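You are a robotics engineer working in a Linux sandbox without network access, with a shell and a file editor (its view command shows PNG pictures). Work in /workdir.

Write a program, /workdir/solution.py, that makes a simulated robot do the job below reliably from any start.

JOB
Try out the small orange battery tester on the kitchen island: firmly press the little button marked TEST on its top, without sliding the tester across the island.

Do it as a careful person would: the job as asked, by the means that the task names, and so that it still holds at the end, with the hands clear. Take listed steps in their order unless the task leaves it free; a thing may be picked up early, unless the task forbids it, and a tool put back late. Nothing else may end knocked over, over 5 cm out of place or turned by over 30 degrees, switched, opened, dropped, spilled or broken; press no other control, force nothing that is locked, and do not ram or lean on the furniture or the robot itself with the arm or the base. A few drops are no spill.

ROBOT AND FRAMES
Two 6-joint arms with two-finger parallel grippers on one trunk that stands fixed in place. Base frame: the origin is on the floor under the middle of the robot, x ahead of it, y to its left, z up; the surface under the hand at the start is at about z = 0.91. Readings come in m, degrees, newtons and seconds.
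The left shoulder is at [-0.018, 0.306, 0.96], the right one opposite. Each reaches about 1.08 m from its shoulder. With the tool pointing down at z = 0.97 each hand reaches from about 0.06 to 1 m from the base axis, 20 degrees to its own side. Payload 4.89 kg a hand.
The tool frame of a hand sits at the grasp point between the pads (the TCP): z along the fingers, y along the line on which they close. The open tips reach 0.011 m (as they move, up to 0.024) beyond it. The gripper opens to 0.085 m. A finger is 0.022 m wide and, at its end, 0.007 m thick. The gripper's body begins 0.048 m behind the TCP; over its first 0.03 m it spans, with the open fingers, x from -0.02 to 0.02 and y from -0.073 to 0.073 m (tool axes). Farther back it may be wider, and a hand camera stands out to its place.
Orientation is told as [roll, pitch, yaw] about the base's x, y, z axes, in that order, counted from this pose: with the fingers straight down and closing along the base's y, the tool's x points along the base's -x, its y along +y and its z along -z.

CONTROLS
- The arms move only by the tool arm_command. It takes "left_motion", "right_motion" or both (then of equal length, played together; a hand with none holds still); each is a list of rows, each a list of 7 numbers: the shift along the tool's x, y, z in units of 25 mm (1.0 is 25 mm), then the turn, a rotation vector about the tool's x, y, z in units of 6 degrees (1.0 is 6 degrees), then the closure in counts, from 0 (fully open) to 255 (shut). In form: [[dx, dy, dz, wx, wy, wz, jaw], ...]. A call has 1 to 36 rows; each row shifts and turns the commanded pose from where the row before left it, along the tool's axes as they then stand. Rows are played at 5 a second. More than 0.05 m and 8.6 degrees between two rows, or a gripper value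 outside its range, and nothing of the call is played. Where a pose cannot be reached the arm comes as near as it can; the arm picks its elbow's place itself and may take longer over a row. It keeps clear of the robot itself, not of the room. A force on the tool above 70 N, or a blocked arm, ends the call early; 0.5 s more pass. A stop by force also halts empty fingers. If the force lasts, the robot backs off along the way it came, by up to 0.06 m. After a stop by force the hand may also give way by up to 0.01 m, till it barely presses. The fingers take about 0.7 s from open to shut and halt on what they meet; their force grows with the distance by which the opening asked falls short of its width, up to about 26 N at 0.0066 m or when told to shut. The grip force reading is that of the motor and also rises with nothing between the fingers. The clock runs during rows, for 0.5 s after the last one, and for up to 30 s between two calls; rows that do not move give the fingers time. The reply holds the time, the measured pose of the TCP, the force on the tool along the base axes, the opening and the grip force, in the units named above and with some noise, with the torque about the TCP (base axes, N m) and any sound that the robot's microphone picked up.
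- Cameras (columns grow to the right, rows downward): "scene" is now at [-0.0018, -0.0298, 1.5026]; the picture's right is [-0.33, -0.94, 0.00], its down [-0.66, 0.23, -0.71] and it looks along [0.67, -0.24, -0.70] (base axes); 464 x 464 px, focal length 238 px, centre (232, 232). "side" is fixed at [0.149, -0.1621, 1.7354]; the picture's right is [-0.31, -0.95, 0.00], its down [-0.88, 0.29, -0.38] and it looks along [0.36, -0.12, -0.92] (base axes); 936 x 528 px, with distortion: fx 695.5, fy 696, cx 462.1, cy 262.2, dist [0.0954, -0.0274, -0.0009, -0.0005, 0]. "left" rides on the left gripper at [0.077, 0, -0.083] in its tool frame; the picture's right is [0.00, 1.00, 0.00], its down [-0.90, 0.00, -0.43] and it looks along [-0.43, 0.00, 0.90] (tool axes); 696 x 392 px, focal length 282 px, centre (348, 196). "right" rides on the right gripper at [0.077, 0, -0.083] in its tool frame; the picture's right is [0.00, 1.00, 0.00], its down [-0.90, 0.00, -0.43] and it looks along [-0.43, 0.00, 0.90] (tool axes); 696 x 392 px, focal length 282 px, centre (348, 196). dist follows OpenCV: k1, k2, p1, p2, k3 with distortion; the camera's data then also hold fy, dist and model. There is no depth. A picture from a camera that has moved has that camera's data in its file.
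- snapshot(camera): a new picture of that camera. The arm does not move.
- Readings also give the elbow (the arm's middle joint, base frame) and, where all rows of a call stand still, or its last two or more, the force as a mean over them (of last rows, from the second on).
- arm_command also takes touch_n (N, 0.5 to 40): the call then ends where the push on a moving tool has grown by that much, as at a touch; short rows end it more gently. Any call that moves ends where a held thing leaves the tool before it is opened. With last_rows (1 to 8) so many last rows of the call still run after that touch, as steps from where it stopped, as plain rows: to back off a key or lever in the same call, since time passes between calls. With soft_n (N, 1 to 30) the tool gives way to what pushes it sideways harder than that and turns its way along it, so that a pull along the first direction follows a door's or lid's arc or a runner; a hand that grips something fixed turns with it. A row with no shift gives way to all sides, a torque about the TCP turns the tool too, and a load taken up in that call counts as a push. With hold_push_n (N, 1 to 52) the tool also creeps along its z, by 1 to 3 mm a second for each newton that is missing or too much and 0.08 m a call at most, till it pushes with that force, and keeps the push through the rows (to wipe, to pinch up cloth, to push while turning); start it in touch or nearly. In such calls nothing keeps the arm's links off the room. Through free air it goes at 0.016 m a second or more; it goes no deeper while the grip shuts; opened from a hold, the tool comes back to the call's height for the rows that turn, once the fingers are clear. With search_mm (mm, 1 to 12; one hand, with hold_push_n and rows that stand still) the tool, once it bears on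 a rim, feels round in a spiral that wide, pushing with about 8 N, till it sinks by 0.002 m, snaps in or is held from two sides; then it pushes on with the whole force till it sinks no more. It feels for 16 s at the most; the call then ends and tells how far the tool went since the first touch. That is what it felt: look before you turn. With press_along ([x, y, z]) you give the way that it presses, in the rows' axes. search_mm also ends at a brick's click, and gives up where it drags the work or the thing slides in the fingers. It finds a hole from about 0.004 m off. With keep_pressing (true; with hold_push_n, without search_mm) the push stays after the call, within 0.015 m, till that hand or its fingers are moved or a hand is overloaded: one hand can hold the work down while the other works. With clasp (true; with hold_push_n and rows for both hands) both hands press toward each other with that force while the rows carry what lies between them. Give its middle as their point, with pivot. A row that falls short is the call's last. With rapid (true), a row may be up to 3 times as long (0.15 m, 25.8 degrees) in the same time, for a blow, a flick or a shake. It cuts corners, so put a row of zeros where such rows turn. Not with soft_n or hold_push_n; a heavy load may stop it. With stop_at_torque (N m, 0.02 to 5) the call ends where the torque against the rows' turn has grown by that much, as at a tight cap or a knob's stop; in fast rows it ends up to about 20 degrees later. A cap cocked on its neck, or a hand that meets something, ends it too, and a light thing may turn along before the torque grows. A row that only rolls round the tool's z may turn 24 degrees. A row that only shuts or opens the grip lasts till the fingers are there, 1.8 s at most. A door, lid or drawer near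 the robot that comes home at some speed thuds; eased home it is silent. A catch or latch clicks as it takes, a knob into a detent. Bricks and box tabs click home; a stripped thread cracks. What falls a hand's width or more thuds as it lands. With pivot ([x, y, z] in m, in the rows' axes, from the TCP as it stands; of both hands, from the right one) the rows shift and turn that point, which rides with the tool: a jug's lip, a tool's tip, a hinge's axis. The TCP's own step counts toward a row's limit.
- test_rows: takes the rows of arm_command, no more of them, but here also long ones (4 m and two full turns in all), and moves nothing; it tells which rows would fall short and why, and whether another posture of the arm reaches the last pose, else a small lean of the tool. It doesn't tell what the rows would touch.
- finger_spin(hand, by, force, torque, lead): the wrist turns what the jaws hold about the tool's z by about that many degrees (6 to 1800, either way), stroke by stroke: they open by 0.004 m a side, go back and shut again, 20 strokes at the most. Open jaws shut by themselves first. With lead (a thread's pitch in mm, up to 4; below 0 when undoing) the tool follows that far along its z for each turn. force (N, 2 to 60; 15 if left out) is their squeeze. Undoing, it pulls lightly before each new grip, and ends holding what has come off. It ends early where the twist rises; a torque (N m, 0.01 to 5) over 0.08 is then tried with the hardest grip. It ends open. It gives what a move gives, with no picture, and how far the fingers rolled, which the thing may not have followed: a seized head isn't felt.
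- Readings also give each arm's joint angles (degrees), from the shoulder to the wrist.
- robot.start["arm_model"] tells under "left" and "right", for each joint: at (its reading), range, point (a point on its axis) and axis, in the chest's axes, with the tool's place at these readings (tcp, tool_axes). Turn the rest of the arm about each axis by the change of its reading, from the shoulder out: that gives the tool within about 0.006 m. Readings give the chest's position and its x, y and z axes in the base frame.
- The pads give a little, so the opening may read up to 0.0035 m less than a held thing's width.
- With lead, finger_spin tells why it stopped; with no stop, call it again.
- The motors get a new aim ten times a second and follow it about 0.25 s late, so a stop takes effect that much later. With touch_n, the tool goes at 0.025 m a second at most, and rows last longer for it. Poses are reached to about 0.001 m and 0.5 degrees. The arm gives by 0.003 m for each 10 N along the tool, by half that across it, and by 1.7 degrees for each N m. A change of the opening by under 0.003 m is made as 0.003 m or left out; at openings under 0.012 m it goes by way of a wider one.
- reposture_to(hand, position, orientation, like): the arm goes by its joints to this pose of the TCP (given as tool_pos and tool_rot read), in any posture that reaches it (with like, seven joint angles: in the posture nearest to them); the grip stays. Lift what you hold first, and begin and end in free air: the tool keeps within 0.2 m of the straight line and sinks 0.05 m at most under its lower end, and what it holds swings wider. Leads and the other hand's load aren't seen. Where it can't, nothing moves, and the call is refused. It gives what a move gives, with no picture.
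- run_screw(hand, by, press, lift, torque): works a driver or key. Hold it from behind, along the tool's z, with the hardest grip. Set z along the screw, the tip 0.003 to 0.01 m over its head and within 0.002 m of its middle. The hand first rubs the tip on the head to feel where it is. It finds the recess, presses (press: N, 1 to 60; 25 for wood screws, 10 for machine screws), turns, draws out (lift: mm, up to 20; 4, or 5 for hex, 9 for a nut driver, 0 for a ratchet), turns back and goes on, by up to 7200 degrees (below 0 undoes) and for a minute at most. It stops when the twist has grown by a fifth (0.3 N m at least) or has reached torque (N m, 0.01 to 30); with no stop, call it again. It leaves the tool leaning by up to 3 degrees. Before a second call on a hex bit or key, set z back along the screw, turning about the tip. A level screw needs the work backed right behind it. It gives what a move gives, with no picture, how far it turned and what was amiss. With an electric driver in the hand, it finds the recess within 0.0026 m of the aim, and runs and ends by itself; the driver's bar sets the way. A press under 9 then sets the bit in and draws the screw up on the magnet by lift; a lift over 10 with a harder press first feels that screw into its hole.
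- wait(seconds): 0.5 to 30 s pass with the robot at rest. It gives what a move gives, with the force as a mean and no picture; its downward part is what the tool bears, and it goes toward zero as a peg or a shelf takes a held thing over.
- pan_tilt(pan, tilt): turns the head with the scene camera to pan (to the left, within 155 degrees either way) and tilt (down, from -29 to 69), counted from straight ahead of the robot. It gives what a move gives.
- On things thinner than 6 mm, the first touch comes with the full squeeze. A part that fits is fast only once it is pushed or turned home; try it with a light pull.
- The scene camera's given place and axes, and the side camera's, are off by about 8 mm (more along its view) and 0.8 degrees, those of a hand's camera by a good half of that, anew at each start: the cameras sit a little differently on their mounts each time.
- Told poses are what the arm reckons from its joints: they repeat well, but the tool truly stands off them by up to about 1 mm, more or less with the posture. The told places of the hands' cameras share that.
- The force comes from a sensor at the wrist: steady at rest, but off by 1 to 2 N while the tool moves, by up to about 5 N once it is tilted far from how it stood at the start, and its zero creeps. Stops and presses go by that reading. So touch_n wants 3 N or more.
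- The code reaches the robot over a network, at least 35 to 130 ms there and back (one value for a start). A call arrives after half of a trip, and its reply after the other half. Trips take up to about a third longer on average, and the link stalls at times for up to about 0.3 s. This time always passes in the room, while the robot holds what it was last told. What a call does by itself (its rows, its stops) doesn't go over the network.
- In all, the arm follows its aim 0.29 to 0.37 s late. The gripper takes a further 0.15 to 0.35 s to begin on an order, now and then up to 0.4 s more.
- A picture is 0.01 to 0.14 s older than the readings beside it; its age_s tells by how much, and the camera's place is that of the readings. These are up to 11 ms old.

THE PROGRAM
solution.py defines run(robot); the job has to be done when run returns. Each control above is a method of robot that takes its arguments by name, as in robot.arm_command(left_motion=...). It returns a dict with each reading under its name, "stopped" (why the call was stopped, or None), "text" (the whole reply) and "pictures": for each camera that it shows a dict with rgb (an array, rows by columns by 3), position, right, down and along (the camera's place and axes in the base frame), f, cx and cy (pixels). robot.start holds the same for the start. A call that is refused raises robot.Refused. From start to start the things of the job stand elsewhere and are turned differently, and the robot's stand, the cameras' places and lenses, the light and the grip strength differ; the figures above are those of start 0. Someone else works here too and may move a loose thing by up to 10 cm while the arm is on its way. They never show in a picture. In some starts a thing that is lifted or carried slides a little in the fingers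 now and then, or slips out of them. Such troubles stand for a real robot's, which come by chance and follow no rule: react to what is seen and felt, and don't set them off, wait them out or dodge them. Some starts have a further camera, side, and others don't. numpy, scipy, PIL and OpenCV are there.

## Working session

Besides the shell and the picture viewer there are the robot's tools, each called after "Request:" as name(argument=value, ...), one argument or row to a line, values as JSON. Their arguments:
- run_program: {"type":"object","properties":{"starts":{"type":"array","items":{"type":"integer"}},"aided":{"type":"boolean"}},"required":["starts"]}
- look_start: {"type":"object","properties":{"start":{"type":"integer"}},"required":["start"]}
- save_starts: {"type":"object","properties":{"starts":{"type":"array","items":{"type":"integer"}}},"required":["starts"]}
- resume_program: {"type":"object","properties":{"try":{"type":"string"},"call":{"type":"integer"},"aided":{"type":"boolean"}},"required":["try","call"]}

Start 0 reads:
time: 0.0
left_tool_pos: [0.4735, -0.0229, 1.1749]
left_tool_rot: [-0.1, 0.0, 0.0]
left_force: [0.0, 0.0, 0.0]
left_wrist_torque: [0.0, 0.0, 0.0]
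left_gripper_width: 0.0852
left_finger_force: 0.1
left_joint angles: [34.2, 13.8, 0.0, 69.7, 83.6, 90.0, 34.2]
left_elbow: [0.14, 0.357, 1.3729]
right_tool_pos: [0.3343, -0.4502, 1.2204]
right_tool_rot: [-0.1, 0.0, 0.1]
right_force: [0.0, 0.0, 0.0]
right_wrist_torque: [0.0, 0.0, 0.0]
right_gripper_width: 0.0852
right_finger_force: 0.0
right_joint angles: [-35.3, -31.9, 0.0, 100.7, 68.9, 90.1, -35.4]
right_elbow: [-0.1188, -0.284, 1.3209]
chest position: [0.0001, -0.0002, 0.96]
chest axes: [[1.0, 0.0004, 0.0], [-0.0004, 1.0, 0.0], [0.0, 0.0, 1.0]]
head pan, tilt: [-19.5, 44.4]
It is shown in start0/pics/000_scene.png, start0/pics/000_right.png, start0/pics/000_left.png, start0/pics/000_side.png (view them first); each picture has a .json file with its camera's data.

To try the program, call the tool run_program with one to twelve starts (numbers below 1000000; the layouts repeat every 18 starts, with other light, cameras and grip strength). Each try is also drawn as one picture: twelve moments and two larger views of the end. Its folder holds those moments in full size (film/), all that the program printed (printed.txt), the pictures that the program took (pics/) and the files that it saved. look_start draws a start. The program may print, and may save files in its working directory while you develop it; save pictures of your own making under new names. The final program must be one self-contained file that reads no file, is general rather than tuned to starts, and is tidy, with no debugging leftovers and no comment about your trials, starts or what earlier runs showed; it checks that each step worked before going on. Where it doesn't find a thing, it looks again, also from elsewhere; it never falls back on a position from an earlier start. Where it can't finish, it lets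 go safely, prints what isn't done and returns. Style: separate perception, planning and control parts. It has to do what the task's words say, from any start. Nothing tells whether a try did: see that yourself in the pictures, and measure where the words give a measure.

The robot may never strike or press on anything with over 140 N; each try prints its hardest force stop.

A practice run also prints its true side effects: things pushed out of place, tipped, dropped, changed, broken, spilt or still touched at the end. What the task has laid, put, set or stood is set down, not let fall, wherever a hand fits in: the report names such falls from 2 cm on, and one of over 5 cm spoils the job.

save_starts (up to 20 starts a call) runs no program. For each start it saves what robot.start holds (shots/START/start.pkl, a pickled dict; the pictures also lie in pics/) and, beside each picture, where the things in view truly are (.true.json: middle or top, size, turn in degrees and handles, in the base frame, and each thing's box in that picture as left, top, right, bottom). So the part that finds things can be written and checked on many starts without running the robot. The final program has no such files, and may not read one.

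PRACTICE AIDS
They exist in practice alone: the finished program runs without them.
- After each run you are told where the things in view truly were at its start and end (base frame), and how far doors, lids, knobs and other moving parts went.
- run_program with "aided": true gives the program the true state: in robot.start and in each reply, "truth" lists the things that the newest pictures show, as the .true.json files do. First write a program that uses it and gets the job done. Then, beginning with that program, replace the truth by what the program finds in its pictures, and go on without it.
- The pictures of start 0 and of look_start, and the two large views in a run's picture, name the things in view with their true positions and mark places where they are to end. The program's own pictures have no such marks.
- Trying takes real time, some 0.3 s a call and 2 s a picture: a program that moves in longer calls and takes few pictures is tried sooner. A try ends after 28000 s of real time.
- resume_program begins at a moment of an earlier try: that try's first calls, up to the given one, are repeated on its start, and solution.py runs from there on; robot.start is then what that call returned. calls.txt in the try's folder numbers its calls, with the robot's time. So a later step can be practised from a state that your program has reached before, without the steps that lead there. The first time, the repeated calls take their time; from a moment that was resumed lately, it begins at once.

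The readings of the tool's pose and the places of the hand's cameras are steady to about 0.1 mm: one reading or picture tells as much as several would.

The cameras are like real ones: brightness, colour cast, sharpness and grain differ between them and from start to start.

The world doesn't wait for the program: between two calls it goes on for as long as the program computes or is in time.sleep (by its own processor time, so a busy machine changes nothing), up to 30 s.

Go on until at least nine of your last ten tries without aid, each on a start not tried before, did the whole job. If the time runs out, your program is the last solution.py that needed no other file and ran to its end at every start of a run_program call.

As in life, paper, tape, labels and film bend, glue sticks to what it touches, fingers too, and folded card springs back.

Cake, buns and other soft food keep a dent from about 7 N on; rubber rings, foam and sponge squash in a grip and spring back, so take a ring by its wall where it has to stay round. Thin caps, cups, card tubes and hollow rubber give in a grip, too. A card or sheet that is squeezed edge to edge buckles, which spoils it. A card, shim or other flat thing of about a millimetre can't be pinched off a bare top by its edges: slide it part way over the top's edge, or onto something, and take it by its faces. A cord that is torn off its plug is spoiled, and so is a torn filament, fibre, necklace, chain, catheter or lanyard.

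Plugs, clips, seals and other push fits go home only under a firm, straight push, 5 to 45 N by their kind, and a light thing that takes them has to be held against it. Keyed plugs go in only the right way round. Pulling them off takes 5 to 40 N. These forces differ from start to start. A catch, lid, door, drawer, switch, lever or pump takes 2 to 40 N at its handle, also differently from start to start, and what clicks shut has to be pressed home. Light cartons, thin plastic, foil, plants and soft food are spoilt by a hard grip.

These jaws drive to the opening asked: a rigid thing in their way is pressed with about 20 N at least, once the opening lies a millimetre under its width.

```bash
cd /workdir; ls -laR . | head -50; for f in start0/pics/*.json; do echo $f; cat $f; echo; done
```

```text
.:
total 16
drwxr-xr-x  4 agent agent 4096 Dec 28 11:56 .
drwxr-xr-x 22 root  root  4096 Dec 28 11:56 ..
drwxr-xr-x  2 agent agent 4096 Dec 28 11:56 pics
drwxr-xr-x  3 agent agent 4096 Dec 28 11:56 start0

./pics:
total 8
drwxr-xr-x 2 agent agent 4096 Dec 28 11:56 .
drwxr-xr-x 4 agent agent 4096 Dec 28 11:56 ..

./start0:
total 12
drwxr-xr-x 3 agent agent 4096 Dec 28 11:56 .
drwxr-xr-x 4 agent agent 4096 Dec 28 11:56 ..
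drwxr-xr-x 2 agent agent 4096 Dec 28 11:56 pics

./start0/pics:
total 2176
drwxr-xr-x 2 agent agent   4096 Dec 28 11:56 .
drwxr-xr-x 3 agent agent   4096 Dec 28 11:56 ..
-rw-r--r-- 1 agent agent    196 Jan  1  1970 000_left.json
-rw-r--r-- 1 agent agent 420156 Jan  1  1970 000_left.png
-rw-r--r-- 1 agent agent    197 Jan  1  1970 000_right.json
-rw-r--r-- 1 agent agent 486929 Jan  1  1970 000_right.png
-rw-r--r-- 1 agent agent    199 Jan  1  1970 000_scene.json
-rw-r--r-- 1 agent agent 384203 Jan  1  1970 000_scene.png
-rw-r--r-- 1 agent agent    278 Jan  1  1970 000_side.json
-rw-r--r-- 1 agent agent 906464 Jan  1  1970 000_side.png
start0/pics/000_left.json
{"position": [0.3971, -0.0241, 1.259], "right": [0.0005, 1.0, -0.0024], "down": [0.9031, 0.0005, 0.4294], "along": [0.4294, -0.0024, -0.9031], "f": 282.0, "cx": 348.0, "cy": 196.0, "age_s": 0.016}
start0/pics/000_right.json
{"position": [0.2557, -0.4503, 1.3048], "right": [-0.0008, 1.0, -0.0035], "down": [0.9034, 0.0023, 0.4289], "along": [0.4289, -0.0029, -0.9034], "f": 282.0, "cx": 348.0, "cy": 196.0, "age_s": 0.02}
start0/pics/000_scene.json
{"position": [-0.0018, -0.0298, 1.5026], "right": [-0.3331, -0.9429, 0.0], "down": [-0.6594, 0.2329, -0.7148], "along": [0.674, -0.2381, -0.6993], "f": 237.8, "cx": 232.0, "cy": 232.0, "age_s": 0.02}
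start0/pics/000_side.json
{"position": [0.149, -0.1621, 1.7354], "right": [-0.3098, -0.9508, 0.0], "down": [-0.8788, 0.2863, -0.3817], "along": [0.363, -0.1183, -0.9243], "f": 695.5, "cx": 462.1, "cy": 262.2, "fy": 696.0, "dist": [0.0954, -0.0274, -0.0009, -0.0005, 0], "model": "radial", "age_s": 0.014}
```

View /workdir/start0/pics/000_scene.png

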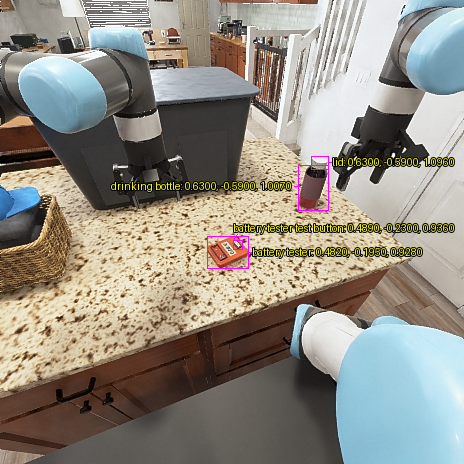

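View /workdir/start0/pics/000_right.png

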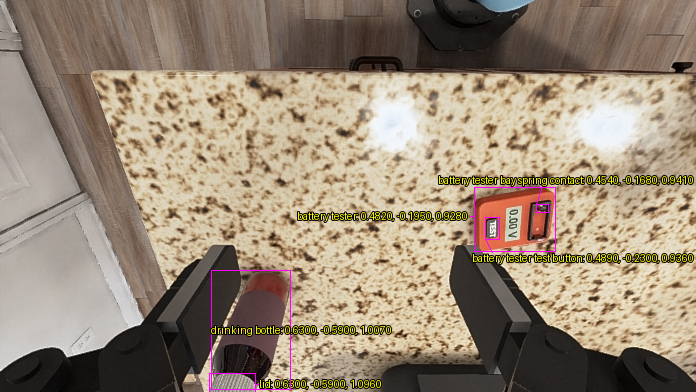

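View /workdir/start0/pics/000_left.png

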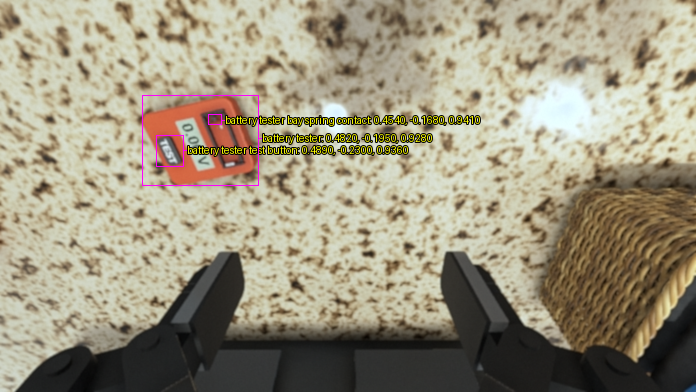

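View /workdir/start0/pics/000_side.png

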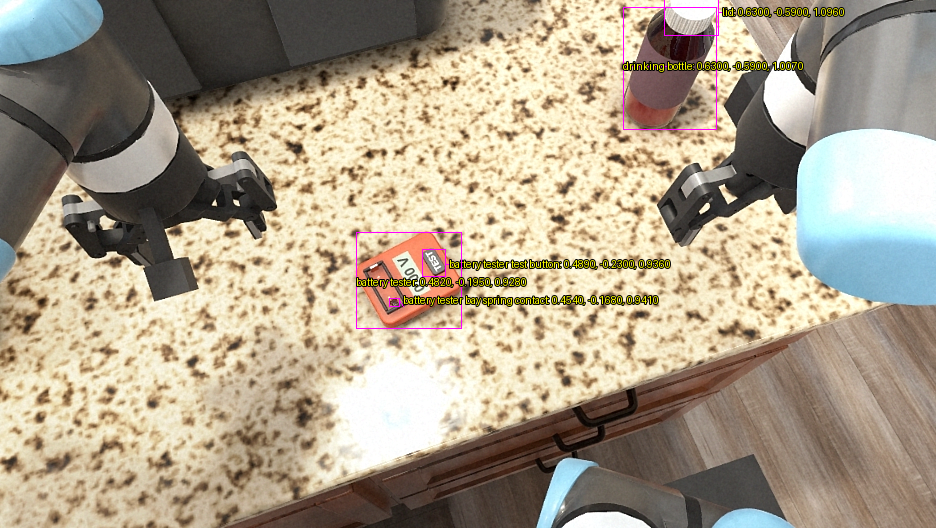

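Request:
save_starts(
  starts=[0,1,2,3,4,5,6,7,8,9,10,11,12,13,14,15,16,17],
)

```text
shots/0: start.pkl, pics/000_scene.true.json, pics/000_right.true.json, pics/000_left.true.json, pics/000_side.true.json
shots/1: start.pkl, pics/000_scene.true.json, pics/000_right.true.json, pics/000_left.true.json, pics/000_side.true.json
shots/2: start.pkl, pics/000_scene.true.json, pics/000_right.true.json, pics/000_left.true.json, pics/000_side.true.json
shots/3: start.pkl, pics/000_scene.true.json, pics/000_right.true.json, pics/000_left.true.json, pics/000_side.true.json
shots/4: start.pkl, pics/000_scene.true.json, pics/000_right.true.json, pics/000_left.true.json, pics/000_side.true.json
shots/5: start.pkl, pics/000_scene.true.json, pics/000_right.true.json, pics/000_left.true.json, pics/000_side.true.json
shots/6: start.pkl, pics/000_scene.true.json, pics/000_right.true.json, pics/000_left.true.json, pics/000_side.true.json
shots/7: start.pkl, pics/000_scene.true.json, pics/000_right.true.json, pics/000_left.true.json, pics/000_side.true.json
shots/8: start.pkl, pics/000_scene.true.json, pics/000_right.true.json, pics/000_left.true.json, pics/000_side.true.json
shots/9: start.pkl, pics/000_scene.true.json, pics/000_right.true.json, pics/000_left.true.json, pics/000_side.true.json
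shots/10: start.pkl, pics/000_scene.true.json, pics/000_right.true.json, pics/000_left.true.json, pics/000_side.true.json
shots/11: start.pkl, pics/000_scene.true.json, pics/000_right.true.json, pics/000_left.true.json, pics/000_side.true.json
shots/12: start.pkl, pics/000_scene.true.json, pics/000_right.true.json, pics/000_left.true.json, pics/000_side.true.json
shots/13: start.pkl, pics/000_scene.true.json, pics/000_right.true.json, pics/000_left.true.json, pics/000_side.true.json
shots/14: start.pkl, pics/000_scene.true.json, pics/000_right.true.json, pics/000_left.true.json, pics/000_side.true.json
shots/15: start.pkl, pics/000_scene.true.json, pics/000_right.true.json, pics/000_left.true.json, pics/000_side.true.json
shots/16: start.pkl, pics/000_scene.true.json, pics/000_right.true.json, pics/000_left.true.json, pics/000_side.true.json
shots/17: start.pkl, pics/000_scene.true.json, pics/000_right.true.json, pics/000_left.true.json, pics/000_side.true.json
```

```bash
cd /workdir; ls shots/0/pics; cat shots/0/pics/000_left.true.json; echo; python3 -c "
import pickle,json,numpy as np
d=pickle.load(open('shots/0/start.pkl','rb'))
for k,v in d.items():
    if k=='pictures':
        for c,p in v.items(): print(c,{a:(b if a!='rgb' else b.shape) for a,b in p.items()})
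    else: print(repr(k),v)
"; python3 -c "import cv2,scipy,numpy,sys;print(cv2.__version__,scipy.__version__,numpy.__version__,sys.version)"; nproc
```

```text
000_left.json
000_left.png
000_left.true.json
000_right.json
000_right.png
000_right.true.json
000_scene.json
000_scene.png
000_scene.true.json
000_side.json
000_side.png
000_side.true.json
{"time_s": 0.0, "things": [{"name": "battery tester test button", "centre": [0.489, -0.23, 0.936], "handles": [[0.489, -0.23, 0.939]], "moves": "slides", "axis": [0.0, 0.0, -1.0], "now": -0.0, "shut_open": [0.0, 0.003], "box": [156, 135, 183, 166]}, {"name": "battery tester", "centre": [0.482, -0.195, 0.928], "size": [0.09, 0.11, 0.037], "yaw": 12.0, "tilt": 0, "foot_top_z": [0.91, 0.947], "box": [142, 95, 258, 185]}, {"name": "battery tester bay spring contact", "centre": [0.454, -0.168, 0.941], "moves": "slides", "axis": [-0.98, -0.2, 0.0], "now": -0.0, "shut_open": [0.0, 0.006], "box": [208, 114, 221, 124]}, {"name": "lid", "centre": [0.63, -0.59, 1.096], "size": [0.053, 0.052, 0.024], "yaw": 90.0, "tilt": 0, "foot_top_z": [1.084, 1.108]}, {"name": "drinking bottle", "centre": [0.63, -0.59, 1.007], "size": [0.078, 0.076, 0.195], "yaw": 90.0, "tilt": 0, "foot_top_z": [0.91, 1.105]}]}
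'stopped' None
'text' time: 0.0
left_tool_pos: [0.4735, -0.0229, 1.1749]
left_tool_rot: [-0.1, 0.0, 0.0]
left_force: [0.0, 0.0, 0.0]
left_wrist_torque: [0.0, 0.0, 0.0]
left_gripper_width: 0.0852
left_finger_force: 0.1
left_joint angles: [34.2, 13.8, 0.0, 69.7, 83.6, 90.0, 34.2]
left_elbow: [0.14, 0.357, 1.3729]
right_tool_pos: [0.3343, -0.4502, 1.2204]
right_tool_rot: [-0.1, 0.0, 0.1]
right_force: [0.0, 0.0, 0.0]
right_wrist_torque: [0.0, 0.0, 0.0]
right_gripper_width: 0.0852
right_finger_force: 0.0
right_joint angles: [-35.3, -31.9, 0.0, 100.7, 68.9, 90.1, -35.4]
right_elbow: [-0.1188, -0.284, 1.3209]
chest position: [0.0001, -0.0002, 0.96]
chest axes: [[1.0, 0.0004, 0.0], [-0.0004, 1.0, 0.0], [0.0, 0.0, 1.0]]
head pan, tilt: [-19.5, 44.4]
'time' 0.0
'left_tool_pos' [0.4735, -0.0229, 1.1749]
'left_tool_rot' [-0.1, 0.0, 0.0]
'left_force' [0.0, 0.0, 0.0]
'left_wrist_torque' [0.0, 0.0, 0.0]
'left_gripper_width' 0.0852
'left_finger_force' 0.1
'left_joint angles' [34.2, 13.8, 0.0, 69.7, 83.6, 90.0, 34.2]
'left_elbow' [0.14, 0.357, 1.3729]
'right_tool_pos' [0.3343, -0.4502, 1.2204]
'right_tool_rot' [-0.1, 0.0, 0.1]
'right_force' [0.0, 0.0, 0.0]
'right_wrist_torque' [0.0, 0.0, 0.0]
'right_gripper_width' 0.0852
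'right_finger_force' 0.0
'right_joint angles' [-35.3, -31.9, 0.0, 100.7, 68.9, 90.1, -35.4]
'right_elbow' [-0.1188, -0.284, 1.3209]
'chest position' [0.0001, -0.0002, 0.96]
'chest axes' [[1.0, 0.0004, 0.0], [-0.0004, 1.0, 0.0], [0.0, 0.0, 1.0]]
'head pan, tilt' [-19.5, 44.4]
scene {'position': array([-0.0018, -0.0298,  1.5026]), 'right': array([-0.3331, -0.9429,  0.    ]), 'down': array([-0.6594,  0.2329, -0.7148]), 'along': array([ 0.674 , -0.2381, -0.6993]), 'f': 237.8, 'cx': 232.0, 'cy': 232.0, 'age_s': 0.02, 'rgb': (464, 464, 3)}
right {'position': array([ 0.2557, -0.4503,  1.3048]), 'right': array([-8.0e-04,  1.0e+00, -3.5e-03]), 'down': array([0.9034, 0.0023, 0.4289]), 'along': array([ 0.4289, -0.0029, -0.9034]), 'f': 282.0, 'cx': 348.0, 'cy': 196.0, 'age_s': 0.02, 'rgb': (392, 696, 3)}
left {'position': array([ 0.3971, -0.0241,  1.259 ]), 'right': array([ 5.0e-04,  1.0e+00, -2.4e-03]), 'down': array([9.031e-01, 5.000e-04, 4.294e-01]), 'along': array([ 0.4294, -0.0024, -0.9031]), 'f': 282.0, 'cx': 348.0, 'cy': 196.0, 'age_s': 0.016, 'rgb': (392, 696, 3)}
side {'position': array([ 0.149 , -0.1621,  1.7354]), 'right': array([-0.3098, -0.9508,  0.    ]), 'down': array([-0.8788,  0.2863, -0.3817]), 'along': array([ 0.363 , -0.1183, -0.9243]), 'f': 695.5, 'cx': 462.1, 'cy': 262.2, 'fy': 696.0, 'dist': array([ 0.0954, -0.0274, -0.0009, -0.0005,  0.    ]), 'model': 'radial', 'age_s': 0.014, 'rgb': (528, 936, 3)}
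'arm_model' {'left': {'at': [34.2, 13.8, 0.0, 69.72, 83.56, 89.96, 34.2], 'range': [[-170.0, 170.0], [-95.0, 112.0], [0.0, 0.0], [2.0, 164.0], [-66.0, 273.0], [-170.0, 170.0], [-175.0, 175.0]], 'point': [[0.06, 0.42, 0.0], [-0.0176, 0.3059, 0.0], [-0.0176, 0.3059, 0.0], [0.1399, 0.3572, 0.4127], [0.4621, 0.1383, 0.4569], [0.3907, 0.0332, 0.4569], [0.4734, -0.0231, 0.357]], 'axis': [[0.0, 0.0, -1.0], [0.5621, 0.8271, 0.0], [0.0, 0.0, 0.0], [0.5621, 0.8271, 0.0], [-0.5621, -0.8271, 0.0], [0.8271, -0.5621, 0.0005], [0.0, 0.0009, 1.0]], 'slides': [False, False, False, False, False, False, False], 'tcp': [0.4734, -0.0232, 0.2149], 'tool_axes': [[-1.0, 0.0001, 0.0], [0.0001, 1.0, -0.0009], [0.0, -0.0009, -1.0]]}, 'right': {'at': [-35.34, -31.9, 0.0, 100.71, 68.86, 90.11, -35.41], 'range': [[-170.0, 170.0], [-95.0, 112.0], [0.0, 0.0], [2.0, 164.0], [-66.0, 273.0], [-170.0, 170.0], [-175.0, 175.0]], 'point': [[0.06, -0.42, 0.0], [0.1398, -0.3074, 0.0], [0.1398, -0.3074, 0.0], [-0.1191, -0.2844, 0.3608], [0.179, -0.4958, 0.5025], [0.2525, -0.3922, 0.5025], [0.334, -0.4503, 0.4026]], 'axis': [[0.0, 0.0, 1.0], [0.5785, 0.8157, 0.0], [0.0, 0.0, 0.0], [0.5785, 0.8157, 0.0], [-0.5785, -0.8157, 0.0], [-0.8157, 0.5785, -0.0008], [-0.0004, -0.002, -1.0]], 'slides': [False, False, False, False, False, False, False], 'tcp': [0.334, -0.4506, 0.2605], 'tool_axes': [[-1.0, -0.0011, 0.0004], [-0.0011, 1.0, -0.002], [-0.0004, -0.002, -1.0]]}}
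4.12.0 1.16.1 2.3.5 3.13.15 (main, Aug  5 2026, 12:25:43) [GCC 15.3.0]
2
```

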